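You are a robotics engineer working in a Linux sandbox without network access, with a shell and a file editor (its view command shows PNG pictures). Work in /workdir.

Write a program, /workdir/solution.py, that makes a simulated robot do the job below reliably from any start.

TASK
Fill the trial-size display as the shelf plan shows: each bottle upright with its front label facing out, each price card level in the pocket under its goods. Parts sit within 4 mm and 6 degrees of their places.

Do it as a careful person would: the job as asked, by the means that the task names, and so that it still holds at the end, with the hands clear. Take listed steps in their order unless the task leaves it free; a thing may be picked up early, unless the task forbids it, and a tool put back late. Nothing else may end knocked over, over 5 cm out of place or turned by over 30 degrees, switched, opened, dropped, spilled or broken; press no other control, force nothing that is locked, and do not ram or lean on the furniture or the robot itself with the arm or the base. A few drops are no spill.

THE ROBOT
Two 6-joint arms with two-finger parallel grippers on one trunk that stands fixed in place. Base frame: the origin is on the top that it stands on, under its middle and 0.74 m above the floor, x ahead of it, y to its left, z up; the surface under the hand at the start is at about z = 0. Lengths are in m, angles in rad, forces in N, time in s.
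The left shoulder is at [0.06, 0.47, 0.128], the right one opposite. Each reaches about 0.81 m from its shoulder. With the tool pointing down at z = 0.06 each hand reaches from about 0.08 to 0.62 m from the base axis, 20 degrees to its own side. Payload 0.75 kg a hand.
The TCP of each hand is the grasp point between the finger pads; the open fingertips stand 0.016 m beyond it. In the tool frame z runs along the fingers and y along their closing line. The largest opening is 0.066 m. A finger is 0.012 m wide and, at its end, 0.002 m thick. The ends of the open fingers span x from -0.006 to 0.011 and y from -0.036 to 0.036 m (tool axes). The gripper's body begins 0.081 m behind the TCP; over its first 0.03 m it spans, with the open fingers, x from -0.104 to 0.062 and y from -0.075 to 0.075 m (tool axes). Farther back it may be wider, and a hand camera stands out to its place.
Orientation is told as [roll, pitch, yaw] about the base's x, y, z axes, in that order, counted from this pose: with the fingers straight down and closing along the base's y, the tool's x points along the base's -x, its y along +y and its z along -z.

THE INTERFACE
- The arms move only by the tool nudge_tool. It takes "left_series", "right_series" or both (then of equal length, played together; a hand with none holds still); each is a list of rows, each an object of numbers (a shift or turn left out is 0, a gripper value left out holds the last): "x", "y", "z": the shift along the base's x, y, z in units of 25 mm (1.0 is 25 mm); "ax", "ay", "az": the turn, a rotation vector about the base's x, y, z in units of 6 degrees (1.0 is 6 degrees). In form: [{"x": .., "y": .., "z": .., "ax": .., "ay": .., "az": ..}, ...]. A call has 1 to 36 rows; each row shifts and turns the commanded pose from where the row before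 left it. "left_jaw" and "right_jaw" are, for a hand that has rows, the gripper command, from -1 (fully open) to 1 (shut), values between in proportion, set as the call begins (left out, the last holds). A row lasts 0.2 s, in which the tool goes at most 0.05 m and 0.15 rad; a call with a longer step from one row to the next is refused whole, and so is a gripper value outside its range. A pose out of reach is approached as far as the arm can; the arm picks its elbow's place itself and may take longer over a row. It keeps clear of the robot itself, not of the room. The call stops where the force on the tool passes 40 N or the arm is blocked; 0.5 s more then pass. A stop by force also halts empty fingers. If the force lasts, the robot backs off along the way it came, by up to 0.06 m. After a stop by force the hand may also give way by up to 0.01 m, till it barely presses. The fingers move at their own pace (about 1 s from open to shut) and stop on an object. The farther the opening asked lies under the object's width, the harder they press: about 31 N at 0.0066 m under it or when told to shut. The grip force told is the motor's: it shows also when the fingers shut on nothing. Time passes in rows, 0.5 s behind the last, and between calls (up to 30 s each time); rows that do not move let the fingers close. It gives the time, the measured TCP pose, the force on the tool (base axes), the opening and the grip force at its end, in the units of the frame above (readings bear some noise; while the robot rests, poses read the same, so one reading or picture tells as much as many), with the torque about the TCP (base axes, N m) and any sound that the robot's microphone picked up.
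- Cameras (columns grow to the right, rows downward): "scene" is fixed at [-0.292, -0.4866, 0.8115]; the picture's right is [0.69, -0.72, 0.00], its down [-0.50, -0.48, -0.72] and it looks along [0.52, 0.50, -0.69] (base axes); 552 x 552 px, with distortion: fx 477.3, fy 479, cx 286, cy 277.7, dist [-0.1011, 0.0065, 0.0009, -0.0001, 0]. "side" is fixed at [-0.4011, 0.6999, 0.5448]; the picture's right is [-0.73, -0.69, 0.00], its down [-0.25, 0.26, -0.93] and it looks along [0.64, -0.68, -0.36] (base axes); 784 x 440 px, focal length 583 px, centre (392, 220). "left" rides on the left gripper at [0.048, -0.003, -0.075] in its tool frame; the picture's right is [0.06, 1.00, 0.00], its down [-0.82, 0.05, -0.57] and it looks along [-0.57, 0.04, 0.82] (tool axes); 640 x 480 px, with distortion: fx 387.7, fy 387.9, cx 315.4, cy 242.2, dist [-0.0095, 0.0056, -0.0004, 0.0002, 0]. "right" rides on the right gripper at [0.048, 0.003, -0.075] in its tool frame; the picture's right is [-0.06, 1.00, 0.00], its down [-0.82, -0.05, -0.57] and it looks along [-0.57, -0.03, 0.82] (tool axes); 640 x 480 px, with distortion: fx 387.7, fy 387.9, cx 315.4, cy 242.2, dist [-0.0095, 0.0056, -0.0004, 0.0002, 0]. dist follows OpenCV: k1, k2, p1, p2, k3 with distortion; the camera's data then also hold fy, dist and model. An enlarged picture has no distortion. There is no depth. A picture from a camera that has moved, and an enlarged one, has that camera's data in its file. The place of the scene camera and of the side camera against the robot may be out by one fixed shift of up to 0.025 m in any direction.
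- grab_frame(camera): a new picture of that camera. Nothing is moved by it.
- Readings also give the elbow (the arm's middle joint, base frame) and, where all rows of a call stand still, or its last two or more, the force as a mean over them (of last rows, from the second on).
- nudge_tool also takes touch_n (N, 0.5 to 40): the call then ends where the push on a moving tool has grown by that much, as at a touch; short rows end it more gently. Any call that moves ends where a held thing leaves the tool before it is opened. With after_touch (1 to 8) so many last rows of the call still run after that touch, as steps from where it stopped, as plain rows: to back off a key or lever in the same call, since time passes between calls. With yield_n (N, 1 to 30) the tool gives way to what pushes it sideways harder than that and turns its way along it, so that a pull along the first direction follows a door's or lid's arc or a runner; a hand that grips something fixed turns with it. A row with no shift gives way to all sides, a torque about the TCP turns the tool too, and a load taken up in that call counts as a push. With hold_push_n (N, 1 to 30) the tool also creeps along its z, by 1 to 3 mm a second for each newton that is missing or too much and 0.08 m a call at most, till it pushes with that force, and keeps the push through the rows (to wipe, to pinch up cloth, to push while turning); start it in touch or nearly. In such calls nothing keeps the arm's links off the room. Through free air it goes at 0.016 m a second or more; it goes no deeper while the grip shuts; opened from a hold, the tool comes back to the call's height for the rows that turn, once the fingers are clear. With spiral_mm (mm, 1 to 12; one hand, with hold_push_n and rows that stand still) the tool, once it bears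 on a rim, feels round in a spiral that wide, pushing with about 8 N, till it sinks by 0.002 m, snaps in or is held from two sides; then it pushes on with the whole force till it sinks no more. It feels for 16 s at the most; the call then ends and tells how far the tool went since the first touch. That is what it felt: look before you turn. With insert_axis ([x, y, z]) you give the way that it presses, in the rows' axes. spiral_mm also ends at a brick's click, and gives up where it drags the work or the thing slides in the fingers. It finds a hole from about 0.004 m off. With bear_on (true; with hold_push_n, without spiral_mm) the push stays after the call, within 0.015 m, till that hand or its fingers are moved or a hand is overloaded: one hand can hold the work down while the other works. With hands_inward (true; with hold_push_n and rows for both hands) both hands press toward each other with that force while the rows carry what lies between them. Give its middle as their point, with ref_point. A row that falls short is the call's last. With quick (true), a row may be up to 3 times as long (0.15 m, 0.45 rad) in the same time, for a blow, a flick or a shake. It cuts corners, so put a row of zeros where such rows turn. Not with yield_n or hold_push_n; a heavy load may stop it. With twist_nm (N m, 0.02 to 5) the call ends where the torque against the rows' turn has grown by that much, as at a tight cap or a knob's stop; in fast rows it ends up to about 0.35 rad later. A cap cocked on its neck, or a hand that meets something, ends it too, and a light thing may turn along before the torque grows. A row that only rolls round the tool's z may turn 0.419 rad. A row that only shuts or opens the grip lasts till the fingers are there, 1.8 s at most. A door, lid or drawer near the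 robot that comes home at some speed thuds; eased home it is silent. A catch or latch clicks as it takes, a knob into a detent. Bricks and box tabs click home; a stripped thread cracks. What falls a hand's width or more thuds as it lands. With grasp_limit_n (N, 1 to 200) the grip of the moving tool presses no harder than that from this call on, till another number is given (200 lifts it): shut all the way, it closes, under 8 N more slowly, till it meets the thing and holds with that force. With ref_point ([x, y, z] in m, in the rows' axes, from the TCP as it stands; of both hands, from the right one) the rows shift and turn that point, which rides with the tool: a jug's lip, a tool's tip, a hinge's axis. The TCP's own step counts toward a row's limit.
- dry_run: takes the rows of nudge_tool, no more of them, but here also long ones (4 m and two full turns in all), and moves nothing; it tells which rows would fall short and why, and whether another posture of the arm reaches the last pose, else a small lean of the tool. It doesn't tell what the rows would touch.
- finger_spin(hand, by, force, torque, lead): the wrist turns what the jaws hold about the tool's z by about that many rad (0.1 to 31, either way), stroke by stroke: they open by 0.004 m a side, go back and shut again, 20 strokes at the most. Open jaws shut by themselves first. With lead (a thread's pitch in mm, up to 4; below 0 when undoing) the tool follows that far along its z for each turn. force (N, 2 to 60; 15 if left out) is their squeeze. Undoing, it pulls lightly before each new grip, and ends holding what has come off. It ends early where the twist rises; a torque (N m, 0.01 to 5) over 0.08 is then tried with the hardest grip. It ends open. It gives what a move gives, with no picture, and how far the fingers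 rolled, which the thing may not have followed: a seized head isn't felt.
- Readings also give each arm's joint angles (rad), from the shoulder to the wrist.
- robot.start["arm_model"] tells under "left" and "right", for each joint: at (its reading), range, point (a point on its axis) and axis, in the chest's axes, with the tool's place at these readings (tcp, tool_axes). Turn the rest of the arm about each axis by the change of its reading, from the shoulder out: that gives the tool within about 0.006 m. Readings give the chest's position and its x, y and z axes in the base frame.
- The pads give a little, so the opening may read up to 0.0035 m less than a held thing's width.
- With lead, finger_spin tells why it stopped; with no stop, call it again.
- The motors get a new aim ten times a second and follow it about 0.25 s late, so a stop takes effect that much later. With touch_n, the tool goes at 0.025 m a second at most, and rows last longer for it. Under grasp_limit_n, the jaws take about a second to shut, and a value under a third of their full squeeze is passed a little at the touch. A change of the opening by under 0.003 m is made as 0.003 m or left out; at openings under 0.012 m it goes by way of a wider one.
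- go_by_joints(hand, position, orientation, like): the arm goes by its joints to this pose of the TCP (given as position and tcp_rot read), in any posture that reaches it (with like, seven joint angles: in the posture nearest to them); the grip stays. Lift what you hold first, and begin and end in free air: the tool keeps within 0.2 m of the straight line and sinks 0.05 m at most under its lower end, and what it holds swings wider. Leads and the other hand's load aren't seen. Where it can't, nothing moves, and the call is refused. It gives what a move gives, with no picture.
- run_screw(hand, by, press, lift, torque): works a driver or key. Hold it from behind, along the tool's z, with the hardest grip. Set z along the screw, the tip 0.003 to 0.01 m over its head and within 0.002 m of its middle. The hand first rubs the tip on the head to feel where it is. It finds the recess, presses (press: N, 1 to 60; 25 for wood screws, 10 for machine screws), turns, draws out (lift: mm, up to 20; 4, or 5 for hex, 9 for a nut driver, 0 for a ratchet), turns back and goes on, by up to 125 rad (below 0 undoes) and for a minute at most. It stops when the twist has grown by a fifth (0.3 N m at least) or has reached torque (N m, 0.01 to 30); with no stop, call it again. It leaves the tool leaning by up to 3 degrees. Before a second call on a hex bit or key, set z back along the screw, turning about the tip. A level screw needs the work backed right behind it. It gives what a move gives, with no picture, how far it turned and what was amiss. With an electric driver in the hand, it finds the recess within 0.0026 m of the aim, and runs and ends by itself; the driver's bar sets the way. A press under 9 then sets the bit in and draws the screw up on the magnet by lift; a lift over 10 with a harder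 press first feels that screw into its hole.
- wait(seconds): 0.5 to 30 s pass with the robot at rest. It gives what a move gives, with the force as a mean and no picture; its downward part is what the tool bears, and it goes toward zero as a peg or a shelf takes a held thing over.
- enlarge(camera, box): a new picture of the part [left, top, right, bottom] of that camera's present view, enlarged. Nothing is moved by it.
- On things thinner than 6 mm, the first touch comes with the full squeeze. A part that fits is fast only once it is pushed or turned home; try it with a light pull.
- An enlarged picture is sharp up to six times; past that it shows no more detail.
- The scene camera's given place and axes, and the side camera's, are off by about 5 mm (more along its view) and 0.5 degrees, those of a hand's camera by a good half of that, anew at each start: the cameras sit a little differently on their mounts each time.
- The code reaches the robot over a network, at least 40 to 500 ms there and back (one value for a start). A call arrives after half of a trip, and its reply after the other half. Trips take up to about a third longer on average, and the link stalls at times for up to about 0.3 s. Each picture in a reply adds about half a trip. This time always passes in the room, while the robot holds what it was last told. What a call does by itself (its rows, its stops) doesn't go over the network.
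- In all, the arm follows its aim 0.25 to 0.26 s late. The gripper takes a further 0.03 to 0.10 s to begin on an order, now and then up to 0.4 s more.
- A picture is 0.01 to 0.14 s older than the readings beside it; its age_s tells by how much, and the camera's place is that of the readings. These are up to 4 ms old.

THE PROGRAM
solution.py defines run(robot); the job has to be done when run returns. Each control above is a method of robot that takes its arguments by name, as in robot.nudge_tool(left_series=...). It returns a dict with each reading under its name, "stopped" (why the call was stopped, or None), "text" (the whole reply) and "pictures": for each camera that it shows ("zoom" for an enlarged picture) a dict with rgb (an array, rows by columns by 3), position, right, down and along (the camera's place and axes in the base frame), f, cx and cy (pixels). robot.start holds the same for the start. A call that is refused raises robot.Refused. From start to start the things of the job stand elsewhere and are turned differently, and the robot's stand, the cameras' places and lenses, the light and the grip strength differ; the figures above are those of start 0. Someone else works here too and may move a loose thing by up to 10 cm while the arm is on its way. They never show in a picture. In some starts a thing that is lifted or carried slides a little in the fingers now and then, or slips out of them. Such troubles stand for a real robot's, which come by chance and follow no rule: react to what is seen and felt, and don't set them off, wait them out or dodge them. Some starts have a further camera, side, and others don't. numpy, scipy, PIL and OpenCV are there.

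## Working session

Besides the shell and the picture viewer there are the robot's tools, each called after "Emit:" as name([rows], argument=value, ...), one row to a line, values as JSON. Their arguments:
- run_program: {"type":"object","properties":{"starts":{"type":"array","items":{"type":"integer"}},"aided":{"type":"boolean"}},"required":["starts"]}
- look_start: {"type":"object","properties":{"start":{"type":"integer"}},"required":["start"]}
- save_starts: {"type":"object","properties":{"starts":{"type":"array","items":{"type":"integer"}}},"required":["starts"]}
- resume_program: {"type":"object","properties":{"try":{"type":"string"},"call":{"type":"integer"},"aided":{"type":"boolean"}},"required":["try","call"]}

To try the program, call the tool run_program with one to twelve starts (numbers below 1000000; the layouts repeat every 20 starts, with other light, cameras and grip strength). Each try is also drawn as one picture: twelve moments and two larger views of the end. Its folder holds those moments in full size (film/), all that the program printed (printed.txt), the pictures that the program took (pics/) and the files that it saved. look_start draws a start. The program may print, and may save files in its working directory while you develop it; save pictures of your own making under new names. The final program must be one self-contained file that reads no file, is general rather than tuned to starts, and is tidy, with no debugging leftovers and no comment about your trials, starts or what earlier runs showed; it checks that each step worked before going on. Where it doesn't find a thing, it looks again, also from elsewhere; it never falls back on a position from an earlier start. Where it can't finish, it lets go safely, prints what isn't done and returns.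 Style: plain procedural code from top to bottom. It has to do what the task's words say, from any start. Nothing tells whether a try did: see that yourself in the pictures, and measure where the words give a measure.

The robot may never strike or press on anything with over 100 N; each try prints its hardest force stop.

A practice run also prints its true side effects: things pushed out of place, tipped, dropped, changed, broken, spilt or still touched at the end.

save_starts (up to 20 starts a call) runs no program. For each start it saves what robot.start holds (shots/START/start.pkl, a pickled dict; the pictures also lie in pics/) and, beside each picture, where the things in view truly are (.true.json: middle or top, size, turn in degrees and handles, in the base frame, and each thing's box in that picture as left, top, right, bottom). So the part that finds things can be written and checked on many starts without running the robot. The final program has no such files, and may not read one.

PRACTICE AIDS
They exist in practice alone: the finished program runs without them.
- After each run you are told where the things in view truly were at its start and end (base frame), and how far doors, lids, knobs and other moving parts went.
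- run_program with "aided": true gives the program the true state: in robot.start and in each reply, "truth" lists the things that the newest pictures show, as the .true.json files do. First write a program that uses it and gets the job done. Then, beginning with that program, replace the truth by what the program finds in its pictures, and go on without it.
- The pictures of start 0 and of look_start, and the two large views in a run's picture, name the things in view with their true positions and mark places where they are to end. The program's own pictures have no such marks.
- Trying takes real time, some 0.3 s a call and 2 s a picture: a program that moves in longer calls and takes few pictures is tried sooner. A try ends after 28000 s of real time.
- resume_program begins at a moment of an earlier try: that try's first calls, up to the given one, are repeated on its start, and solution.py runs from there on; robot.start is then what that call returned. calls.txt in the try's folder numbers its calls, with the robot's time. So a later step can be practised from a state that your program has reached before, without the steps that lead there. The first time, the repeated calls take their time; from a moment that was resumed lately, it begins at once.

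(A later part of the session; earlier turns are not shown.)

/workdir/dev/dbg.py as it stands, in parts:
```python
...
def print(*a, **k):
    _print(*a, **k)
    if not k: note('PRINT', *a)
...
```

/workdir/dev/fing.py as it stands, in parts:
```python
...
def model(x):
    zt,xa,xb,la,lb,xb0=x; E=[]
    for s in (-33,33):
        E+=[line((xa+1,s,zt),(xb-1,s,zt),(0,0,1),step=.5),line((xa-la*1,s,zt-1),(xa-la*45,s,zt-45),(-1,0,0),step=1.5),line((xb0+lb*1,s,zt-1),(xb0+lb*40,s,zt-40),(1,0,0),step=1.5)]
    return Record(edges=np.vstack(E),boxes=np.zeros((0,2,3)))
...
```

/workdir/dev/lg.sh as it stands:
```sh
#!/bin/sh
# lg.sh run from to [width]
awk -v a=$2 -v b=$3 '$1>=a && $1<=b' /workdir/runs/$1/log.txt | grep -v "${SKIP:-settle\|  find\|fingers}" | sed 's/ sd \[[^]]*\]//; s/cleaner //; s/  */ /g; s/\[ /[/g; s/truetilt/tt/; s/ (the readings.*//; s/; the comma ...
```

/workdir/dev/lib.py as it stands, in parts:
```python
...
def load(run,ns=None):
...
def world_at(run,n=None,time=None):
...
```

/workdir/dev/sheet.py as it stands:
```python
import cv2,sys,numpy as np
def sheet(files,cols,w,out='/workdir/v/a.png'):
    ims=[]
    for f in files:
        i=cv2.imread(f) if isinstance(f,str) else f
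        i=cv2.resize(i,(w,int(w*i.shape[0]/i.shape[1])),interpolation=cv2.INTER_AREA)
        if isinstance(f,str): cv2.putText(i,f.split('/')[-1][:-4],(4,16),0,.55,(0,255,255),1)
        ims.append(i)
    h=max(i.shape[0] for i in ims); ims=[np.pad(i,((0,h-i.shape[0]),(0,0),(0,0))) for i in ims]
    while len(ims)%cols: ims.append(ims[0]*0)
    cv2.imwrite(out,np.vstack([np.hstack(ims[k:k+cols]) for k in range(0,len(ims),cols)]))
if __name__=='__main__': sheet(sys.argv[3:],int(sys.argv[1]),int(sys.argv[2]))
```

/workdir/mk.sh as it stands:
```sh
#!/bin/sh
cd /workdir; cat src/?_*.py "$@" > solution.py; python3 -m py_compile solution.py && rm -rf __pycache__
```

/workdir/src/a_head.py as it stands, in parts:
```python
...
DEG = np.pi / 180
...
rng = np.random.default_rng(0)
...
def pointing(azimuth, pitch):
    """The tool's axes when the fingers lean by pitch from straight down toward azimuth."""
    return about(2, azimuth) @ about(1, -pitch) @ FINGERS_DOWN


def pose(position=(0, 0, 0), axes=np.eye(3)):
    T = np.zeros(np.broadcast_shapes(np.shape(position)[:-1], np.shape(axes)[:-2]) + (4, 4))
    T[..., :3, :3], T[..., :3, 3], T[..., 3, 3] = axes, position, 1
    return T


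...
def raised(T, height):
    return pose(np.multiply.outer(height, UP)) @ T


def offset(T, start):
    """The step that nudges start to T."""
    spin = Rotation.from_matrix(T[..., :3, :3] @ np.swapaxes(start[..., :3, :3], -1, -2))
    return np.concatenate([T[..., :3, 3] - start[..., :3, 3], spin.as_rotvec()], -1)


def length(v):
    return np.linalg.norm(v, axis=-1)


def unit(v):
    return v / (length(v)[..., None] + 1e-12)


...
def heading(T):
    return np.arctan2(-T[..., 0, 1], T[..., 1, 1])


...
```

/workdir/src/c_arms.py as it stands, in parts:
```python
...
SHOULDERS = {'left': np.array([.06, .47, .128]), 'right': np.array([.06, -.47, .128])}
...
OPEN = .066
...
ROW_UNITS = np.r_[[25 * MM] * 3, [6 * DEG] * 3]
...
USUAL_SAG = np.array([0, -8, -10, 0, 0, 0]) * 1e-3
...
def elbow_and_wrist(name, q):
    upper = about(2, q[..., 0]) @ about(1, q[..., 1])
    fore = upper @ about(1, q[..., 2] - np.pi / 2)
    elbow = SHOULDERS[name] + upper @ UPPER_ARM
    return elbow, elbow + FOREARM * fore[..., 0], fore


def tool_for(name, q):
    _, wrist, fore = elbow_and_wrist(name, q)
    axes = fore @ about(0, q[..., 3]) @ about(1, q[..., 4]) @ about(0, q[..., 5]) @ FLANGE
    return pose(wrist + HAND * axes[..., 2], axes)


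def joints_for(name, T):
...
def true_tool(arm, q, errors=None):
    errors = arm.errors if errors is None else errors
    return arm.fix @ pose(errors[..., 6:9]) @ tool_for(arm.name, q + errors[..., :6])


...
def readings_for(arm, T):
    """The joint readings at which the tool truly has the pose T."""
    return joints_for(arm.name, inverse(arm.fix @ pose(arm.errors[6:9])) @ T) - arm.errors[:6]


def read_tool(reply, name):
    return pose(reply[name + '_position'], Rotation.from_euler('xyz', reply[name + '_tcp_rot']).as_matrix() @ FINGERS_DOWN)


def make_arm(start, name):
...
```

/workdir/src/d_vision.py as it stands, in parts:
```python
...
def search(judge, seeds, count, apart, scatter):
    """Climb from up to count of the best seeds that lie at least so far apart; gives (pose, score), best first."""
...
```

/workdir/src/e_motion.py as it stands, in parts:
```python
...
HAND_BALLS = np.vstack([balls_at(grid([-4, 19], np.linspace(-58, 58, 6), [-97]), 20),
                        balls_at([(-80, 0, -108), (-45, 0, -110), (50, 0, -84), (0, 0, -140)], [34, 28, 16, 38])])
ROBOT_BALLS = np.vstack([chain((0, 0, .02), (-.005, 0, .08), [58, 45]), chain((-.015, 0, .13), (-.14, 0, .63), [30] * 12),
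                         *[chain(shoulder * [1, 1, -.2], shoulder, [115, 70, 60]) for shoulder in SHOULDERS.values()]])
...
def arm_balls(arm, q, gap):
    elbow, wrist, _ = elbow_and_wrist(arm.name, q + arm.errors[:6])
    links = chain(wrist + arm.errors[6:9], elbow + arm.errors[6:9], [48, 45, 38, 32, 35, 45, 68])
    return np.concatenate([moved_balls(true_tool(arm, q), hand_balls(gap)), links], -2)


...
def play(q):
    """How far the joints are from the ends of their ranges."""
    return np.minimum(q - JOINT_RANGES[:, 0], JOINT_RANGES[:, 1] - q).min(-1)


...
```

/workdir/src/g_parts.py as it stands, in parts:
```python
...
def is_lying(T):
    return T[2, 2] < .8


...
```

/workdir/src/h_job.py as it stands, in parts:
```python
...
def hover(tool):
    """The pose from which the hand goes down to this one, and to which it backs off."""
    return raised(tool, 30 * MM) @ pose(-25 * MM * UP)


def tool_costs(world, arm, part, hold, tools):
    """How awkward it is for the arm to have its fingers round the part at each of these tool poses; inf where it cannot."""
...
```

```bash
cd /workdir; SKIP="xxxx" dev/lg.sh 019_start117 116 152 230; SKIP="settle\|fingers" dev/lg.sh 019_start117 495 523 230; SKIP="  find" dev/lg.sh 019_start117 656 808 200; cat dev/lib.py dev/t1.py
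```

```text
116 CARRY call 35 disinfectant bottle left cost 9.0 thick 45 [250.4 487.7 22.7] -> [385.3 215.8 71.2] az -15 pitch 60 cpu 0.7
129 fingers 66.0 -> 66.0 0.1
136 settle 0 [0.3 -2. 0.5 0.2 0.2 0.2] [0.3 -2. 0.5 0.2 0.2 0.2] [1.8, -1.5, -1.8]
139 locate disinfectant bottle im12-15 score 0.88 q 0.70 col 0.63 front 2.3 at [250.7 488. 22.3] -119 tilt 90 | err [0.6 0.5 -0.2] yaw -0 tt 90 moved [0.2 0.3 -0.3 1.6 3.3 -0.1] le76/115 sc115/162 ri101/137 si96/136
141 fingers 66.0 -> 66.0 0.0
142 STOP call 48 None [('left_contact_force', [0.5, -1.4, 4.6]), ('left_gripper_force', 0.0), ('left hand out of reach, approached as far as the arm can', "row 3 (row 3: the arm would meet the robot's body; short by 0.009 m and 0.
142 PRINT pick: the left arm stopped: out of reach
152 AGAIN disinfectant bottle
152 locate disinfectant bottle im16-19 score 0.83 q 0.73 col 0.49 front 2.0 at [250.4 488. 23. ] -119 tilt 91 | err [0.5 0.4 0.1] yaw -0 tt 90 moved [-0.3 -0. 0.6 -2.4 -4.9 0.2] sc115/159 ri108/144 le108/151 si106/141
498 locate floor card im135-137 score 0.81 q 0.68 col 0.29 front 1.0 at [268.3 305.1 11.1] 0 tilt 2 | err [0. -0.8 -0.4] yaw 0 tt 2 moved [-0.4 -0.8 -0.2 0.1 1.7 0.3] le45/50 ri246/292 si143/292
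502 AGAIN floor bottle
502 find floor bottle True im138-141 score 0.51 q 0.43 col 0.25 front -0.2 at [132.9 -19.3 -0. ] -156 tilt 0 | err [-0. -2.2 0.8] yaw 173 tt 0 cpu 3.4
502 locate floor bottle im138-141 score 0.40 q 0.38 col 0.03 front 0.3 at [132.8 -19.5 -1. ] 27 tilt 0 | err [-0.5 -2.2 -0.2] yaw -4 tt 0 moved [0.1 -1.7 0. 0. -0. -3.7] sc36/86 ri0/0 le0/0 si0/0
523 locate floor bottle im138-142 score 0.82 q 0.59 col 0.36 front 1.3 at [132.9 -19. -1.1] 31 tilt 0 | err [-0.4 -2. -0.2] yaw 0 tt 0 moved [0.2 -1.2 -0. 0.3 0. 0.2] sc36/83 ri0/0 le0/0 si0/0 ri133/196
523 watch fl 0.93/0.2 fl 0.40/0.6 to 0.63/0.3 to 0.81/0.1 ba 0.80/1.2 ba 0.83/0.2 di 0.64/0.2 di 0.89/0.9
523 CARRY call 331 disinfectant bottle left cost 9.7 thick 45 [250.4 488. 23.1] -> [385.3 215.8 71.2] az -15 pitch 52 cpu 0.8
656 watch fl 0.86/0.3 fl 0.68/0.1 to 0.62/0.3 to 0.88/0.1 ba 0.72/0.9 ba 0.83/0.2 di 0.64/0.2 di 0.90/0.9
656 CARRY call 413 disinfectant bottle left cost 8.0 thick 23 [250.4 488. 23.2] -> [385.3 215.8 71.2] az -15 pitch 52 cpu 0.9
668 fingers 66.0 -> 65.6 0.1
680 settle 0 [-1. -1.9 -0.8 -0. 0.1 0.6] [-1. -1.9 -0.8 -0. 0.1 0.6] [1.0, 0.4, -1.4]
682 locate disinfectant bottle im169-172 score 0.90 q 0.71 col 0.66 front 1.7 at [250.9 488. 22.4] -119 tilt 91 | err [0.7 0.6 -0.2] yaw -0 tt 90 moved [0.5 -0. -0.8 2.3 4.7 -0.2] le53/75 sc118/160 ri
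685 fingers 35.0 -> 34.5 0.0
687 settle 1 [-10.3 -15.7 24.5 -2.4 -4.8 0.8] [0.1 0. 0.2 0.3 -0.1 -0.1] [1.5, -3.5, -1.6]
690 settle 1 [0.1 0. 22.2 0.3 -0.1 -0.1] [0. 0.5 -0.1 0. 0.1 0.1] [1.2, -3.2, -4.7]
702 settle 6 [0. 0.5 2.9 0. 0.1 0.1] [0.5 -0.9 1.1 -0.3 -0. 0.2] [-0.8, 2.9, -1.4]
703 fingers 0.0 -> 22.0 32.9
710 held1 disinfectant bottle im173-175 score 0.91 q 0.74 col 0.64 front 1.6 at [251.6 487.3 168.9] -118 tilt 90 | err [0.4 -0.7 -0.7] yaw -0 tt 90 moved [-1.2 1. -2.7 -0.9 -0.6 1.1] le45/52 sc122/155
710 to go [-133.7 271.4 97.7 92.5 37.4 -77.1]
727 settle 0 [0.9 -1.1 2.1 -0. -0.3 0. ] [0.9 -1.1 2.1 -0. -0.3 0. ] [2.4, -1.6, -3.1]
740 held1 disinfectant bottle im176-179 score 0.88 q 0.73 col 0.61 front 1.2 at [388.1 215.1 103.3] -1 tilt 1 | err [-0.6 0. 1.2] yaw 1 tt 1 moved [0.7 -0.2 1.3 0.2 -0.1 -1.5] le44/52 sc109/150 ri98/1
740 to go [2.8 -0.7 32.1 0.2 -0.5 -1.4]
745 settle 2 [1.5 -1.1 26.1 0.2 -0.5 -1.4] [0.3 0.4 0.1 -0.2 0.1 0.2] [0.3, 1.0, -3.2]
747 held1 disinfectant bottle im180-183 score 0.86 q 0.69 col 0.62 front 1.8 at [385.6 216. 78. ] 0 tilt 0 | err [-0.4 0.3 0.9] yaw 0 tt 0 moved [0.2 0.3 0.7 0.1 -0.1 0.1] le43/52 sc102/154 ri94/127 s
747 to go [0.4 0.1 6.8 -0.1 -0. 0.3]
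753 held1 disinfectant bottle im184-187 score 0.85 q 0.73 col 0.53 front 1.9 at [386.6 215. 72.1] -0 tilt 0 | err [-0.7 0.1 1. ] yaw 1 tt 0 moved [-0.1 0.2 -0.4 0.1 0.1 0.1] le42/52 sc111/154 ri95/122
753 to go [1.3 -0.8 0.9 0.1 -0.2 -0.1]
767 settle 6 [0.6 0.5 1.4 0. -0.1 0. ] [-0.3 0.9 -0.7 0. 0.2 0.1] [0.0, -1.6, -1.7]
770 held1 disinfectant bottle im188-191 score 0.85 q 0.69 col 0.59 front 1.9 at [384.5 216.5 76.7] 0 tilt 0 | err [-0.2 -0.2 0.6] yaw 0 tt 0 moved [0. -0.3 0.2 -0.2 0. 0.1] le42/52 sc104/154 ri94/128 
770 to go [-0.7 0.6 5.5 -0.1 0.2 0.2]
775 held1 disinfectant bottle im192-195 score 0.86 q 0.73 col 0.57 front 1.9 at [387.1 214.7 72.1] -0 tilt 0 | err [-0.2 -0. 1. ] yaw 1 tt 0 moved [-0.4 0.2 -0.3 0.1 0.1 -0.1] le42/52 sc112/154 ri96/1
775 to go [1.8 -1.2 0.9 -0.1 -0.3 -0.1]
786 settle 4 [1.2 -1.1 -0.9 0.1 -0.2 -0.1] [0.1 -0.2 0.1 -0.1 -0.2 0.1] [2.1, -3.4, -0.2]
788 held1 disinfectant bottle im196-199 score 0.86 q 0.69 col 0.60 front 1.7 at [385.5 215.4 77.6] 0 tilt 0 | err [-0.7 -0.2 0.5] yaw 1 tt 0 moved [-0.4 0. 0.2 -0.1 0. -0.1] le43/52 sc103/154 ri93/126
788 to go [0.2 -0.4 6.4 -0.1 -0.1 0.1]
794 held1 disinfectant bottle im200-203 score 0.86 q 0.73 col 0.55 front 1.9 at [385.8 215.1 72.2] 0 tilt 0 | err [-0.3 -0.5 1.1] yaw 0 tt 0 moved [-0.4 0.7 -0.3 0.1 0.2 0.2] le42/51 sc112/154 ri95/12
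794 to go [0.6 -0.7 1. -0.2 -0.2 0.1]
796 fingers 35.0 -> 35.0 0.1
803 fingers 66.0 -> 66.0 0.1
805 locate disinfectant bottle im204-207 score 0.89 q 0.74 col 0.61 front 1.8 at [385.8 215.1 71.8] 0 tilt 0 | err [-0.3 -0.7 0.7] yaw 1 tt 0 moved [-0. -0. 0.6 -0. -0.1 -0.1] le29/39 sc120/161 ri99/1
808 watch fl 0.94/0.4 fl 0.83/0.3 to 0.53/0.4 to 0.84/0.2 ba 0.54/0.8 ba 0.82/0.2 di 0.57/0.3
808 CARRY call 520 toilet card left cost 3.3 thick 1 [191. 32.8 3.4] -> [268.7 125.9 11.3] az 90 pitch -7 cpu 0.0
import glob,pickle,sys
for _f in sorted(glob.glob('/workdir/src/?_*.py')): exec(compile(open(_f).read(),_f,'exec'))
np.set_printoptions(linewidth=200,suppress=True,precision=2)
from sheet import sheet
def kind_of(name): return [k for k in BOTTLES if k in name][0]
def truth_pose(t):
    return pose(np.array(t['centre'])-[0,0,t['size'][2]/2],about(2,(t['yaw']+90)*DEG))
def old_views(run):
    out=[]
    for d in pickle.load(open(run+'/log.pkl','rb')):
        if 'im' in d:
            v=make_view(dict(list(d['pictures'].values())[0],rgb=cv2.imread(f"{run}/im{d['im']:03d}.png")[...,::-1])); v.d=d; v.n=d['im']; v.name=d['cam']; v.T0=v.T.copy(); out.append(v)
    return out
def draw(v,things,others=None,k=2,box=None,gamma=.7):
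    im=cv2.resize((255*(v.rgb[...,::-1]/255.)**gamma).astype(np.uint8),None,fx=k,fy=k,interpolation=cv2.INTER_CUBIC); U=[]
    for t in things:
        e=edges_in_sight(t,v,things if others is None else others)
        if not len(e): continue
        f=candidates(v,e,.7*MM); ok=(f.clear*np.exp(-.5*(f.places/f.widths)**2)).max(1); U.append(f.pixels)
        for u,o in zip(f.pixels,ok): cv2.circle(im,tuple(int(a) for a in ((u+.5)*k-.5)*16),20,(0,255,0) if o>.4 else (0,0,255),-1,cv2.LINE_AA,4)
    if box and U:
        U=np.vstack(U)*k; c=(U.min(0)+U.max(0))/2; r=max((U.max(0)-U.min(0)).max()/2*1.15,60)
        im=cv2.getRectSubPix(im,(int(2*r),int(2*r)),tuple(map(float,c)))
    return im
PAL=np.array([(160,60,220),(0,140,230),(140,130,0),(0,0,0),(255,255,255),(0,255,255),(110,90,80),(0,160,0),(40,70,120),(0,0,220)],np.uint8)
def classes(v):
    m=colour_maps(v)[0].copy(); m[4]*=1.2; m[6]*=.8; m[8]*=.9; im=PAL[m.argmax(0)]; im[m.max(0)<.25]=(170,170,170); return im
D=display_model()
def load(run,ns=None):
    V={}
    for d in pickle.load(open(f'/workdir/runs/{run}/log.pkl','rb')):
        if ns is not None and d['n'] not in ns: continue
        rgb=cv2.imread(f"/workdir/runs/{run}/im{d['n']:03d}.jpg")[...,::-1]; T=d['T']
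        v=make_view(dict(rgb=rgb,f=d['focal'][0],fy=d['focal'][1],cx=d['centre'][0],cy=d['centre'][1],position=T[:3,3],right=T[:3,0],down=T[:3,1],along=T[:3,2]))
        v.arms={h:Record(name=h,fix=pose(),side=1 if h=="left" else -1,**a) for h,a in d['arms'].items()}
        for k in ('n','name','balls','covariance','q','truth','tag','display','time','call','parts'): setattr(v,k,d[k])
        if v.name in v.arms: mask_fingers(v,v.arms[v.name])
        else: v.free=np.unpackbits(d['free'])[:v.free.size].reshape(v.free.shape)
        V[v.n]=v
    return V
def rectify(v,T,u,w,k=8):
    "u: y range (left to right as seen from the front), w: z range, plane x=0 of T"
    ys=np.arange(u[0],u[1],np.sign(u[1]-u[0])/k); zs=np.arange(w[1],w[0],-1/k); P=np.stack(np.broadcast_arrays(0,ys[None],zs[:,None]),-1)*MM
    im=sample(v.rgb,project(v,apply(T,P.reshape(-1,3))).reshape(len(zs),len(ys),2))[...,::-1]; im=(255*(im/255.)**.7).astype(np.uint8).copy()
    for i,y in enumerate(ys):
        if abs(y-round(y/5)*5)<.5/k: cv2.line(im,(i,0),(i,8),(0,0,255)); round(y)%10 or cv2.putText(im,str(round(y)),(i-10,20),0,.4,(0,0,255))
    for i,z in enumerate(zs):
        if abs(z-round(z/5)*5)<.5/k: cv2.line(im,(0,i),(8,i),(0,0,255)); cv2.putText(im,str(round(z)),(10,i+4),0,.4,(0,0,255))
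    return im
def frame(v,y0): return v.display@pose((-.3534,-y0,0))
def true_of(v,name,y0,near=None):
    ts=[t for t in v.truth if name in t['name']]
    Ts=[frame(v,y0)@truth_pose(t) for t in ts]
    return min(Ts,key=lambda T:0 if near is None else length(T[:3,3]-near)) if Ts else None
def reg(v,others=()):
    d=Record(model=D,T=v.display); fit([d],[v],[(v,v.T,spread(3,3,.6,.6))],[3,2,1.3,.8,.5],list(others)); return d
MODELS={(s,k):(bottle_model if s=='bottle' else card_model)(BOTTLES[k]) for s in ('bottle','card') for k in BOTTLES}
def world_at(run,n=None,time=None):
    L=pickle.load(open(f'/workdir/runs/{run}/log.pkl','rb'))
    d=[d for d in L if (d['n']==n if n else d['time']<=time)][-1]
    w=Record(display=Record(model=D,T=d['display']),places=[],d=d)
    w.parts=[Record(name=k+' '+s,sort=s,kind=k,T=T,model=MODELS[s,k],failures=0) for s,k,T in d['parts']]
    w.fixtures=[w.display]
    if len(d['fixtures'])==3:
        w.board,w.rail=Record(model=board_model(),T=d['fixtures'][1]),Record(model=rail_model(),T=d['fixtures'][2]); w.fixtures+=[w.board,w.rail]
    w.no_go=[Record(T=d['display'],model=Record(boxes=np.array(NO_GO)*MM))]
    w.arms=[Record(name=h,side=1 if h=='left' else -1,fix=pose(),sightings=[],**a) for h,a in d['arms'].items()]
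    for a in w.arms:
        if a.held:
            t=true_tool(a,a.q); a.held=min([p for p in w.parts if p.name==a.held],key=lambda p:length(p.T[:2,3]-t[:2,3])); a.grip=inverse(t)@a.held.T
    for kind,y in zip(['floor cleaner','disinfectant','toilet cleaner','bathroom cleaner'],(135,45,-45,-135)):
        for row,(sort,x,z) in enumerate(ROWS): w.places.append(Record(sort=sort,kind=kind,row=row,T=w.display.T@pose(np.array([x,y,z])*MM),part=None,tries=0))
    ys=[T[1,3] for s,k,T in [d for d in L if len(d['parts'])>=8][0]['parts']]; w.span=min(ys),max(ys)
    w.cameras={n:Record(arm=None) for n in ('left','right','scene','side')}
    return w
from lib import *
import sys
ims=[]
for run,n,kind in [a.split(':') for a in sys.argv[1:]]:
    n=int(n); v=load(run,[n])[n]; L=pickle.load(open(f'/workdir/runs/{run}/log.pkl','rb')); v.T=L[n-1]['T1']; w=world_at(run,n=n)
    ps=[p for p in w.parts if kind in p.name.replace(' ','_')]
    p=min(ps,key=lambda p:length(project(v,middle_of(p))-np.array(v.rgb.shape[1::-1])/2)) if v.name not in v.arms else min(ps,key=lambda p:length(middle_of(p)-v.T[:3,3]))
    im=draw(v,[p],solids(w),k=1)
    for b in v.balls:
        d=(b[:3]-v.T[:3,3])@v.T[:3,2]
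        if d>.05:
            u=project(v,b[:3])
            if abs(u).max()<5000: cv2.circle(im,tuple(int(a) for a in u),int(b[3]*v.focal[0]/d),(255,200,0),1)
    im=cv2.resize(im,(int(im.shape[1]*400/im.shape[0]),400)); c=im.shape[1]//2; im=cv2.getRectSubPix(im,(480,400),(c,200)); cv2.putText(im,f'{run[-3:]} {n} {v.name}',(5,20),0,.6,(0,255,255),2); ims.append(im)
while len(ims)%3: ims.append(0*ims[0])
cv2.imwrite('/workdir/v/a.png',cv2.vconcat([cv2.hconcat(ims[k:k+3]) for k in range(0,len(ims),3)]))
```

```bash
cd /workdir; ls runs; ls runs/019_start117 | grep -v "^im" ; sed -n 46,50p runs/019_start117/calls.txt | cut -c1-600; cat dev/ed.py
```

```text
002_start5
003_start0
004_start1
005_start9
006_start2
006_start26
006_start4
007_start10
007_start18
007_start6
007_start8
008_start0
008_start1
009_start1
010_start1
010_start7
011_start20
011_start25
011_start27
011_start37
012_start23
012_start32
012_start39
012_start40
012_start45
012_start57
013_start1
013_start5
014_start1
015_start100
015_start102
015_start103
015_start105
015_start107
015_start117
016_start102
017_start102
018_start102
019_start100
019_start103
019_start105
019_start112
019_start117
019_start119
calls.txt
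film
film.png
log.pkl
log.txt
pics
printed.txt
solution.py
46 138.7 s enlarge
47 140.6 s nudge_tool
48 141.8 s nudge_tool
49 144.9 s nudge_tool
50 149.4 s nudge_tool
def sub(f,a,b):
    f='/workdir/src/'+f; s=open(f).read(); assert s.count(a)>=1,(f,a); open(f,'w').write(s.replace(a,b,1))
def cut(f,a,b,new):
    "replace from a up to (not including) b; b None: to the end"
    f='/workdir/src/'+f; s=open(f).read(); i=s.index(a); j=len(s) if b is None else s.index(b,i+1); open(f,'w').write(s[:i]+new+s[j:])
```

```bash
cd /workdir/dev; cat > c1.py <<'E'
from lib import *
w=world_at('019_start117',n=12); arm=w.arms[0]
p=[p for p in w.parts if is_lying(p.T)][0]
print(arm.q, arm.errors[:9]); print(true_tool(arm,arm.q))
for hi,hold in enumerate(p.model.holds_lying):
    c=tool_costs(w,arm,p,hold,p.T@hold.grasps)
    for k in np.argsort(c)[:7]:
        if not np.isfinite(c[k]): break
        T=p.T@hold.grasps[k]; G=hold.grasps[k]
        out=[]
        for name,t in (('hov',hover(T)),('25',raised(T,.025)),('0',T)):
            q=readings_for(arm,t); b=arm_balls(arm,q,hold.opening)
            d=length(b[:,None,:3]-ROBOT_BALLS[:,:3])-b[:,None,3]-ROBOT_BALLS[:,3]
            i,j=np.unravel_index(d.argmin(),d.shape)
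            e,wr,_=elbow_and_wrist('left',q)
            out.append('%s q%s d %.0f (%d,%d) wr %s'%(name,q,d.min()*1e3,i,j,(wr-SHOULDERS['left'])*1e3))
        print(hi,'%.1f'%c[k],'az %.0f pitch %.0f'%(heading(G)/DEG,np.arctan2(-G[2,0],-G[2,2])/DEG)); print('   '+'\n   '.join(out))
print(len(HAND_BALLS),ROBOT_BALLS[14:])
E
python3 c1.py; ls ../runs/019_start117/film
```

```text
[-0.91 -0.39  2.61  0.55  1.23  0.91] [-0.   -0.   -0.    0.02 -0.07 -0.06 -0.03 -0.01 -0.  ]
[[ 0.38  0.87  0.3   0.2 ]
 [ 0.77 -0.48  0.42  0.4 ]
 [ 0.51  0.07 -0.86  0.08]
 [ 0.    0.    0.    1.  ]]
0 1.3 az 165 pitch -82
   hov q[-0.67 -0.56  2.58  0.15  1.15 -1.76] d 28 (15,16) wr [ 127.2  -100.9   155.93]
   25 q[-0.65 -0.48  2.64  0.17  1.   -1.77] d 19 (15,16) wr [130.4  -98.55 126.29]
   0 q[-0.65 -0.4   2.69  0.19  0.88 -1.8 ] d 17 (15,16) wr [130.31 -98.49 101.34]
0 1.5 az 165 pitch -90
   hov q[-0.48 -0.57  2.58 -0.01  1.13 -1.49] d 25 (15,16) wr [141.94 -73.96 157.8 ]
   25 q[-0.48 -0.49  2.64 -0.01  0.99 -1.49] d 16 (15,16) wr [143.56 -74.5  127.91]
   0 q[-0.48 -0.41  2.7  -0.01  0.86 -1.5 ] d 14 (15,16) wr [143.46 -74.44 102.95]
0 1.5 az -15 pitch 82
   hov q[-0.72 -0.55  2.58  0.16  1.15  1.33] d 27 (16,16) wr [ 123.44 -107.87  154.79]
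   25 q[-0.69 -0.47  2.64  0.17  1.    1.32] d 17 (16,16) wr [ 126.64 -105.52  125.15]
   0 q[-0.69 -0.39  2.69  0.19  0.88  1.29] d 15 (16,16) wr [ 126.55 -105.45  100.2 ]
0 1.6 az -15 pitch 90
   hov q[-0.53 -0.57  2.58 -0.    1.13  1.6 ] d 24 (16,16) wr [138.07 -80.97 157.7 ]
   25 q[-0.53 -0.49  2.64 -0.    0.99  1.6 ] d 15 (16,16) wr [139.7  -81.5  127.81]
   0 q[-0.53 -0.41  2.7  -0.    0.86  1.59] d 13 (16,16) wr [139.6  -81.44 102.85]
0 2.4 az 165 pitch -75
   hov q[-0.85 -0.51  2.57  0.29  1.2  -2.  ] d 33 (15,16) wr [ 112.95 -127.51  150.07]
   25 q[-0.8  -0.44  2.64  0.32  1.05 -2.02] d 23 (15,16) wr [ 117.67 -122.33  121.12]
   0 q[-0.8  -0.36  2.68  0.35  0.93 -2.07] d 22 (15,16) wr [ 117.59 -122.25   96.16]
0 2.9 az -15 pitch 75
   hov q[-0.89 -0.49  2.57  0.29  1.19  1.09] d 31 (16,16) wr [ 109.36 -134.32  147.91]
   25 q[-0.85 -0.42  2.63  0.32  1.05  1.08] d 21 (16,16) wr [ 114.08 -129.14  118.95]
   0 q[-0.85 -0.34  2.68  0.35  0.93  1.02] d 19 (16,16) wr [ 114.01 -129.05   94.  ]
1 1.8 az 165 pitch -75
   hov q[-0.54 -0.54  2.61  0.3   1.1  -1.72] d 20 (21,16) wr [138.09 -82.74 144.96]
   25 q[-0.5  -0.45  2.67  0.34  0.95 -1.73] d 14 (21,16) wr [142.79 -77.59 116.  ]
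   0 q[-0.5  -0.37  2.71  0.38  0.83 -1.8 ] d 11 (7,14) wr [142.69 -77.54  91.05]
1 1.8 az -15 pitch 75
   hov q[-0.59 -0.53  2.61  0.31  1.11  1.38] d 20 (10,16) wr [134.5  -89.55 142.8 ]
   25 q[-0.55 -0.45  2.67  0.34  0.96  1.36] d 14 (10,16) wr [139.19 -84.4  113.84]
   0 q[-0.55 -0.36  2.72  0.39  0.83  1.29] d 11 (2,14) wr [139.1  -84.34  88.9 ]
1 2.1 az 165 pitch -68
   hov q[-0.71 -0.5   2.62  0.45  1.16 -1.97] d 20 (15,16) wr [ 124.92 -107.93  135.5 ]
   25 q[-0.65 -0.42  2.68  0.5   1.01 -1.99] d 14 (15,16) wr [ 131.05 -100.03  107.63]
   0 q[-0.65 -0.32  2.72  0.55  0.89 -2.09] d 10 (7,14) wr [130.96 -99.96  82.69]
1 2.5 az -15 pitch 68
   hov q[-0.76 -0.48  2.62  0.45  1.16  1.13] d 20 (16,16) wr [ 121.55 -114.46  132.36]
   25 q[-0.7  -0.4   2.68  0.5   1.01  1.1 ] d 14 (16,16) wr [ 127.69 -106.56  104.49]
   0 q[-0.7  -0.3   2.72  0.55  0.89  1.01] d 11 (2,14) wr [ 127.6  -106.49   79.55]
1 3.0 az 165 pitch -60
   hov q[-0.86 -0.43  2.62  0.56  1.22 -2.18] d 21 (15,16) wr [ 112.69 -131.92  122.42]
   25 q[-0.79 -0.35  2.68  0.62  1.08 -2.22] d 15 (15,16) wr [ 120.15 -121.41   96.04]
   0 q[-0.79 -0.25  2.72  0.68  0.97 -2.32] d 9 (8,14) wr [ 120.08 -121.34   71.1 ]
1 3.4 az -15 pitch 60
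   hov q[-0.9  -0.4   2.62  0.55  1.22  0.92] d 21 (16,16) wr [ 109.62 -138.07  118.35]
   25 q[-0.83 -0.33  2.68  0.62  1.08  0.88] d 14 (16,16) wr [ 117.08 -127.56   91.97]
   0 q[-0.83 -0.23  2.72  0.68  0.97  0.78] d 10 (3,14) wr [ 117.01 -127.48   67.03]
1 5.3 az -15 pitch 52
   hov q[-1.02 -0.3   2.62  0.63  1.29  0.74] d 23 (16,16) wr [  98.9  -159.96  101.01]
   25 q[-0.94 -0.23  2.67  0.7   1.16  0.7 ] d 16 (16,16) wr [ 107.56 -147.04   76.49]
   0 q[-0.94 -0.13  2.7   0.76  1.06  0.59] d 8 (3,14) wr [ 107.5  -146.95   51.55]
16 [[ 0.06  0.47 -0.03  0.12]
 [ 0.06  0.47  0.05  0.07]
 [ 0.06  0.47  0.13  0.06]
 [ 0.06 -0.47 -0.03  0.12]
 [ 0.06 -0.47  0.05  0.07]
 [ 0.06 -0.47  0.13  0.06]]
00_0s.png
01_82s.png
02_145s.png
03_202s.png
04_312s.png
05_489s.png
06_758s.png
07_984s.png
08_1219s.png
09_1425s.png
10_1753s.png
11_1973s.png
```

```bash
cd /workdir; cat > dev/x_dry.py <<'E'

import pickle, re
def run(robot):
    start = robot.start
    arm = make_arm(start, 'left')
    now = read_tool(start, 'left')
    out = []
    n = 0
    while len(out) < 900:
        n += 1
        kind = len(out) % 3
        # a pose near own foot, or near the trunk
        if kind < 2:
            ang, r = rng.uniform(-2.2, 1.2), rng.uniform(.08, .22)
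            p = SHOULDERS['left'] * [1, 1, 0] + [r * np.cos(ang), r * np.sin(ang), rng.uniform(.02, .2)]
            away = np.array([np.cos(ang), np.sin(ang), 0])
        else:
            ang, r = rng.uniform(-.6, 1.6), rng.uniform(.03, .16)
            p = np.array([r * np.cos(ang), r * np.sin(ang), rng.uniform(.03, .3)])
            away = np.array([np.cos(ang), np.sin(ang), 0])
        T = pose(p, pointing(rng.uniform(-np.pi, np.pi), rng.uniform(-35, 35) * DEG))
        line_ = pose(np.outer(np.linspace(.2, 0, 26), away)) @ T
        q = joints_for('left', line_)
        if play(q).min() < .02 or abs(np.diff(q, axis=0)).max() > .3: continue
        way = tool_for('left', np.linspace(arm.q, q[0], 10)[1:-1])
        path = np.vstack([now[None], way, line_])
        steps = offset(path[1:], path[:-1]) / ROW_UNITS
        rows = [dict(zip(('x', 'y', 'z', 'ax', 'ay', 'az'), map(float, s))) for s in steps]
        try:
            r = robot.dry_run(left_series=rows)
        except Exception as e:
            print('refused', e); out.append(None); continue
        if len(out) < 4: print(r['text'][:900]); print('--')
        out.append((path[1:], r['text']))
    pickle.dump(out, open('dry.pkl', 'wb'))
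E
cat src/a_head.py src/b_models.py src/c_arms.py src/d_vision.py src/e_motion.py dev/x_dry.py > solution.py; python3 -m py_compile solution.py
```

```text
(no output)
```

Emit:
run_program(starts=[117], aided=true)

```text
start 117: the program ran to its end; ended at 44 s after 900 calls; force stops 0; side effects: none; picture: runs/020_start117/film.png
truly, at the start (base frame, m): trial floor cleaner bottle middle [0.145, -0.008, 0.073], turned -59.0 degrees; trial floor cleaner bottle middle [0.389, 0.417, 0.073], turned -126.0 degrees; trial floor cleaner price card middle [0.202, 0.134, 0.031], turned -90.0 degrees; trial disinfectant bottle middle [0.23, 0.439, 0.023], turned 151.0 degrees; trial disinfectant bottle middle [0.541, -0.087, 0.066], turned 97.0 degrees; trial disinfectant price card middle [0.202, 0.318, 0.031], turned -90.0 degrees; trial toilet cleaner bottle middle [0.37, -0.131, 0.075], turned -106.0 degrees; trial toilet cleaner bottle middle [0.307, 0.452, 0.075], turned 100.0 degrees; trial toilet cleaner price card middle [0.202, 0.042, 0.031], turned -90.0 degrees; trial bathroom cleaner bottle middle [0.278, -0.041, 0.073], turned 103.0 degrees; trial bathroom cleaner bottle middle [0.499, 0.476, 0.073], turned -136.0 degrees; trial bathroom cleaner price card middle [0.202, 0.226, 0.031], turned -90.0 degrees; shelf plan middle [0.56, 0.185, 0.133], turned -95.0 degrees; lavender tester bottle middle [0.3, -0.255, 0.046], turned -78.0 degrees; sandal tester bottle middle [0.22, -0.255, 0.046], turned -82.0 degrees; lime tester bottle middle [0.38, -0.255, 0.046], turned -110.0 degrees
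truly, at the end (base frame, m): trial floor cleaner bottle middle [0.145, -0.008, 0.073], turned -59.0 degrees; trial floor cleaner bottle middle [0.389, 0.417, 0.073], turned -126.0 degrees; trial floor cleaner price card middle [0.202, 0.134, 0.031], turned -90.0 degrees; trial disinfectant bottle middle [0.23, 0.439, 0.023], turned 151.0 degrees; trial disinfectant bottle middle [0.541, -0.087, 0.066], turned 97.0 degrees; trial disinfectant price card middle [0.202, 0.318, 0.031], turned -90.0 degrees; trial toilet cleaner bottle middle [0.37, -0.131, 0.075], turned -106.0 degrees; trial toilet cleaner bottle middle [0.307, 0.452, 0.075], turned 100.0 degrees; trial toilet cleaner price card middle [0.202, 0.042, 0.031], turned -90.0 degrees; trial bathroom cleaner bottle middle [0.278, -0.041, 0.073], turned 103.0 degrees; trial bathroom cleaner bottle middle [0.499, 0.476, 0.073], turned -136.0 degrees; trial bathroom cleaner price card middle [0.202, 0.226, 0.031], turned -90.0 degrees; shelf plan middle [0.56, 0.185, 0.133], turned -95.0 degrees; lavender tester bottle middle [0.3, -0.255, 0.046], turned -78.0 degrees; sandal tester bottle middle [0.22, -0.255, 0.046], turned -82.0 degrees; lime tester bottle middle [0.38, -0.255, 0.046], turned -110.0 degrees
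every row is in reach
--
every row is in reach
--
left hand would fall short: row 9, 10, 11, 12, 13, 14, 15, 16, 17, 18, 19, 20, 21, 22, 23, 24, 25, 26, 27, 28, 29, 30, 31, 32, 33 (row 9: the arm would meet the other arm; short by 0.027 m and 0.384 rad; another posture of the arm reaches the last pose)
--
every row is in reach
--
```

```bash
cd /workdir; ./mk.sh dev/dbg.py; cd dev; cat > c2.py <<'E'
from lib import *
import re,collections
D_=pickle.load(open('/workdir/runs/020_start117/dry.pkl','rb'))
cnt=collections.Counter(); rec=[]
arm=Record(name='left',errors=np.zeros(15),fix=pose())
for k,d in enumerate(D_):
    if d is None: continue
    path,text=d
    m=re.search(r'\(row (\d+): ([^;]*); short by ([\d.]+) m and ([\d.]+)',text)
    cnt[(k%3==2,m and m.group(2))]+=1
    if m and 'body' in m.group(2) and int(m.group(1))>9:
        i=int(m.group(1))-1
        q=joints_for('left',path[i-1:i+1]); b=arm_balls(arm,q[1],OPEN)
        dd=length(b[:,None,:3]-ROBOT_BALLS[:,:3])-b[:,None,3]-ROBOT_BALLS[:,3]
        i1,j1=np.unravel_index(dd.argmin(),dd.shape)
        rec.append((k%3==2,dd.min()*1e3,i1,j1,float(m.group(3)),path[i,2,3]))
print(cnt); rec=np.array(rec)
for kind in (0,1):
    r=rec[rec[:,0]==kind]; print(kind,len(r),np.percentile(r[:,1],[0,10,25,50,75,90,100]))
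    for key,c in collections.Counter(map(tuple,r[:,2:4].astype(int))).most_common(14):
        s=r[(r[:,2]==key[0])&(r[:,3]==key[1])]; print('  ',[int(a) for a in key],c,np.percentile(s[:,1],[0,50,100]))
E
python3 c2.py
```

```text
Counter({(False, None): 423, (False, "the arm would meet the robot's body"): 175, (True, None): 173, (True, 'the arm would meet the other arm'): 65, (True, "the arm would meet the robot's body"): 62, (False, 'the arm would meet the other arm'): 2})
0 139 [-41.93 -16.31  -0.62  17.87  26.72  31.49  37.9 ]
   [5, 14] 28 [-0.73 23.2  36.44]
   [0, 14] 23 [-1.91 21.62 31.53]
   [22, 16] 15 [-41.93 -21.73  22.96]
   [21, 16] 13 [-18.41  10.47  30.59]
   [10, 16] 9 [20.4  31.46 36.1 ]
   [16, 16] 8 [-22.03  13.3   36.65]
   [15, 16] 8 [-3.64 10.54 28.23]
   [24, 16] 6 [-14.19  -2.42   5.82]
   [9, 16] 5 [-12.64  -2.62  22.84]
   [4, 16] 3 [-13.33 -11.97  -7.38]
   [6, 14] 3 [22.18 28.99 31.94]
   [1, 14] 3 [18.37 31.34 33.51]
   [22, 14] 2 [21.65 26.63 31.61]
   [8, 16] 2 [-18.75  -4.86   9.04]
1 58 [-37.17 -24.86 -19.74 -14.95 -11.88  -7.1   -1.9 ]
   [5, 0] 5 [-9.34 -4.96 -1.9 ]
   [24, 2] 3 [-17.1  -15.38 -14.54]
   [3, 1] 3 [-13.78 -13.01 -10.12]
   [26, 6] 3 [-29.2  -22.67 -13.2 ]
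   [22, 5] 3 [-29.38 -20.18 -15.49]
   [10, 7] 2 [-19.74 -19.05 -18.36]
   [0, 1] 2 [-18.37 -15.12 -11.87]
   [15, 3] 2 [-14.2  -12.81 -11.42]
   [10, 2] 2 [-16.63 -14.27 -11.91]
   [22, 6] 2 [-20.55 -20.15 -19.74]
   [15, 4] 2 [-13.47 -11.08  -8.7 ]
   [10, 4] 2 [-15.36 -14.49 -13.62]
   [24, 4] 2 [-20.52 -16.27 -12.02]
   [16, 5] 2 [-20.52 -17.47 -14.41]
```

```bash
cd /workdir/dev; cat >> c2.py <<'E'
free=[];hit=[]
for k,d in enumerate(D_):
    if d is None or k%3==2: continue
    path,text=d
    m=re.search(r'\(row (\d+): ([^;]*); short by ([\d.]+) m and ([\d.]+)',text)
    if m and int(m.group(1))<=9: continue
    i=int(m.group(1))-1 if m else len(path)
    q=joints_for('left',path); free+=list(q[8:i])
    if m and 'body' in m.group(2): hit.append(q[i])
free=np.array(free);hit=np.array(hit); print(len(free),len(hit))
pickle.dump((free,hit),open('/tmp/fh.pkl','wb'))
# map: surfaces of free balls, in cylinder coordinates
B=arm_balls(arm,free,OPEN); S=SHOULDERS['left']*[1,1,0]
im=np.full((700,1400,3),255,np.uint8)
for b in B[:,:26].reshape(-1,4):
    r=length((b[:3]-S)[:2]); cv2.circle(im,(int(r*2000),int(690-b[2]*2000)),int(b[3]*2000),(200,200,200),-1)
    if b[2]-b[3]<.05: cv2.circle(im,(int(900+(b[0]-S[0])*1500),int(350-(b[1]-S[1])*1500)),int(b[3]*1500),(200,200,200),-1)
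for b in ROBOT_BALLS[14:17]: cv2.circle(im,(0,int(690-b[2]*2000)),int(b[3]*2000),(0,0,255),1)
for q in hit:
    b=arm_balls(arm,q,OPEN); dd=length(b[:,None,:3]-ROBOT_BALLS[:,:3])-b[:,None,3]-ROBOT_BALLS[:,3]; i1,j1=np.unravel_index(dd.argmin(),dd.shape); b=b[i1]
    p=b[:3]+unit(ROBOT_BALLS[j1,:3]-b[:3])*b[3]; c=(255,0,0) if i1<10 else (0,160,0) if i1<22 else (0,0,255)
    cv2.circle(im,(int(length((p-S)[:2])*2000),int(690-p[2]*2000)),3,c,-1); cv2.circle(im,(int(900+(p[0]-S[0])*1500),int(350-(p[1]-S[1])*1500)),3,c,-1)
cv2.circle(im,(900,350),150,(0,0,0),1)
cv2.imwrite('/workdir/v/a.png',im)
E
python3 c2.py | tail -1
```

```text
13917 139
```

View /workdir/v/a.png

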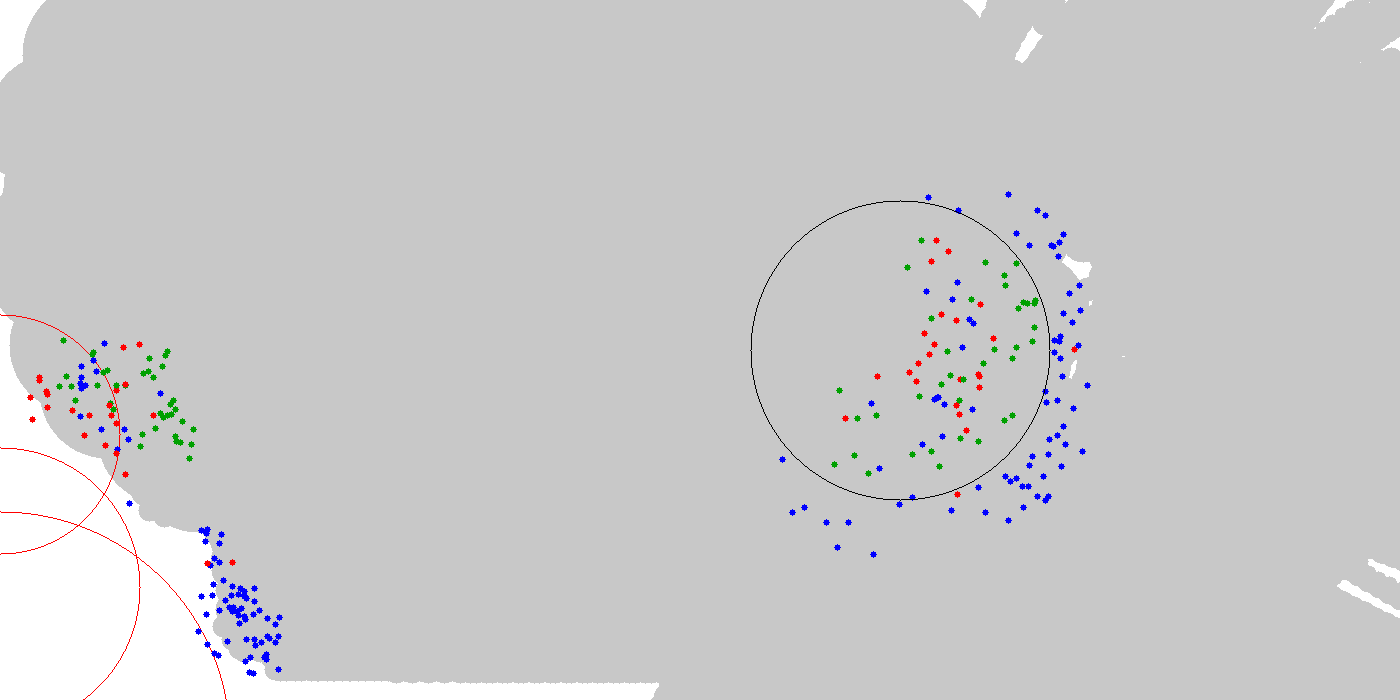

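```bash
cd /workdir/dev; cat > c3.py <<'E'
from lib import *
from scipy.optimize import minimize
free,hit=pickle.load(open('/tmp/fh.pkl','rb'))
arm=Record(name='left',errors=np.zeros(15),fix=pose()); S=SHOULDERS['left']*[1,1,0]
F=arm_balls(arm,free[::2],OPEN); H=arm_balls(arm,hit,OPEN)
def dist(B,p):
    lo=np.array([p[0],-p[2],-1]); hi=np.array([p[1],p[2],p[3]]); P=B[...,:3]-S
    return (length(np.maximum(np.maximum(lo-P,P-hi),0))-B[...,3]).min(-1)
def cost(p):
    f=dist(F,p); h=dist(H,p); return np.sum(np.minimum(f-p[4],0)**2)+np.sum(np.maximum(h-p[4],0)**2)
for m in (0,.01,.02,.03):
    r=minimize(lambda p:cost(np.r_[p,m])*1e6,[-.1,.1,.1,.07],method='Nelder-Mead'); p=np.r_[r.x,m]
    print(p*1e3,r.fun,np.percentile(dist(H,p),[0,10,50,90,100])*1e3,np.sort(dist(F,p))[:5]*1e3)
w=world_at('019_start117',n=12); a=w.arms[0]; part=[x for x in w.parts if is_lying(x.T)][0]
p=np.r_[minimize(lambda p:cost(np.r_[p,.01])*1e6,[-.1,.1,.1,.07],method='Nelder-Mead').x,.01]
for hi,hold in enumerate(part.model.holds_lying):
  for G in hold.grasps:
    if abs(heading(G)/DEG+15)<1 and 50<np.arctan2(-G[2,0],-G[2,2])/DEG<80:
        T=part.T@G; q=readings_for(a,np.array([hover(T),raised(T,.025),T]))
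        print(hi,'%.0f'%(np.arctan2(-G[2,0],-G[2,2])/DEG),dist(arm_balls(arm,q,hold.opening),p)*1e3,dist(arm_balls(arm,q+USUAL_SAG,hold.opening),p)*1e3,tool_for('left',q)[:,:3,3]*1e3-S*1e3)
E
python3 c3.py
```

```text
[-80.83  96.16 104.62  95.35   0.  ] 61736.31536560432 [-20.   -15.01  -5.27  10.29 217.74] [-20.   -19.66 -16.8  -16.65 -16.65]
[-72.57  89.25  92.06  82.94  10.  ] 63921.91776908374 [-16.35  -7.6    7.71  19.75 233.35] [-9.03 -8.77 -5.75 -5.55 -5.5 ]
[-118.29   81.87   79.1    75.7    20.  ] 64631.72005583033 [ -7.79   3.39  16.97  28.37 247.92] [-3.16 -1.05  0.71  2.47  4.1 ]
[-128.6    74.7    71.77   67.16   30.  ] 63814.146288332544 [ -0.69  12.88  26.44  38.03 257.64] [ 5.85  7.68 10.94 13.92 14.13]
0 52 [17.94  8.84 -4.23] [20.05 11.86 -1.79] [[136.47 -92.11  81.85]
 [145.55 -79.12  57.54]
 [146.54 -78.89  33.13]]
0 60 [20.1  13.25 -1.35] [22.68 15.56  0.89] [[136.9  -88.94  83.08]
 [144.77 -78.31  56.89]
 [145.76 -77.91  32.46]]
0 68 [21.87 14.71  1.96] [24.93 17.43  4.74] [[137.17 -86.13  83.87]
 [143.69 -78.04  56.16]
 [144.59 -77.45  31.64]]
0 75 [23.29 15.94  5.05] [26.81 19.08  8.28] [[137.31 -83.92  84.39]
 [142.35 -78.52  55.54]
 [143.04 -77.81  30.87]]
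1 52 [22.31 13.14 -3.79] [25.05 15.98 -2.07] [[161.04 -46.03  76.83]
 [170.26 -32.96  52.65]
 [171.59 -32.56  28.54]]
1 60 [25.69 16.81  3.85] [28.89 20.07  6.15] [[160.78 -44.04  77.4 ]
 [168.76 -33.28  51.33]
 [169.99 -32.57  27.14]]
1 68 [28.61 20.01 10.56] [32.26 23.67 13.34] [[160.47 -42.72  77.77]
 [167.04 -34.46  50.14]
 [168.02 -33.5   25.78]]
1 75 [30.24 22.89 14.12] [33.92 26.89 17.56] [[160.33 -42.23  78.21]
 [165.33 -36.67  49.39]
 [165.93 -35.65  24.78]]
```

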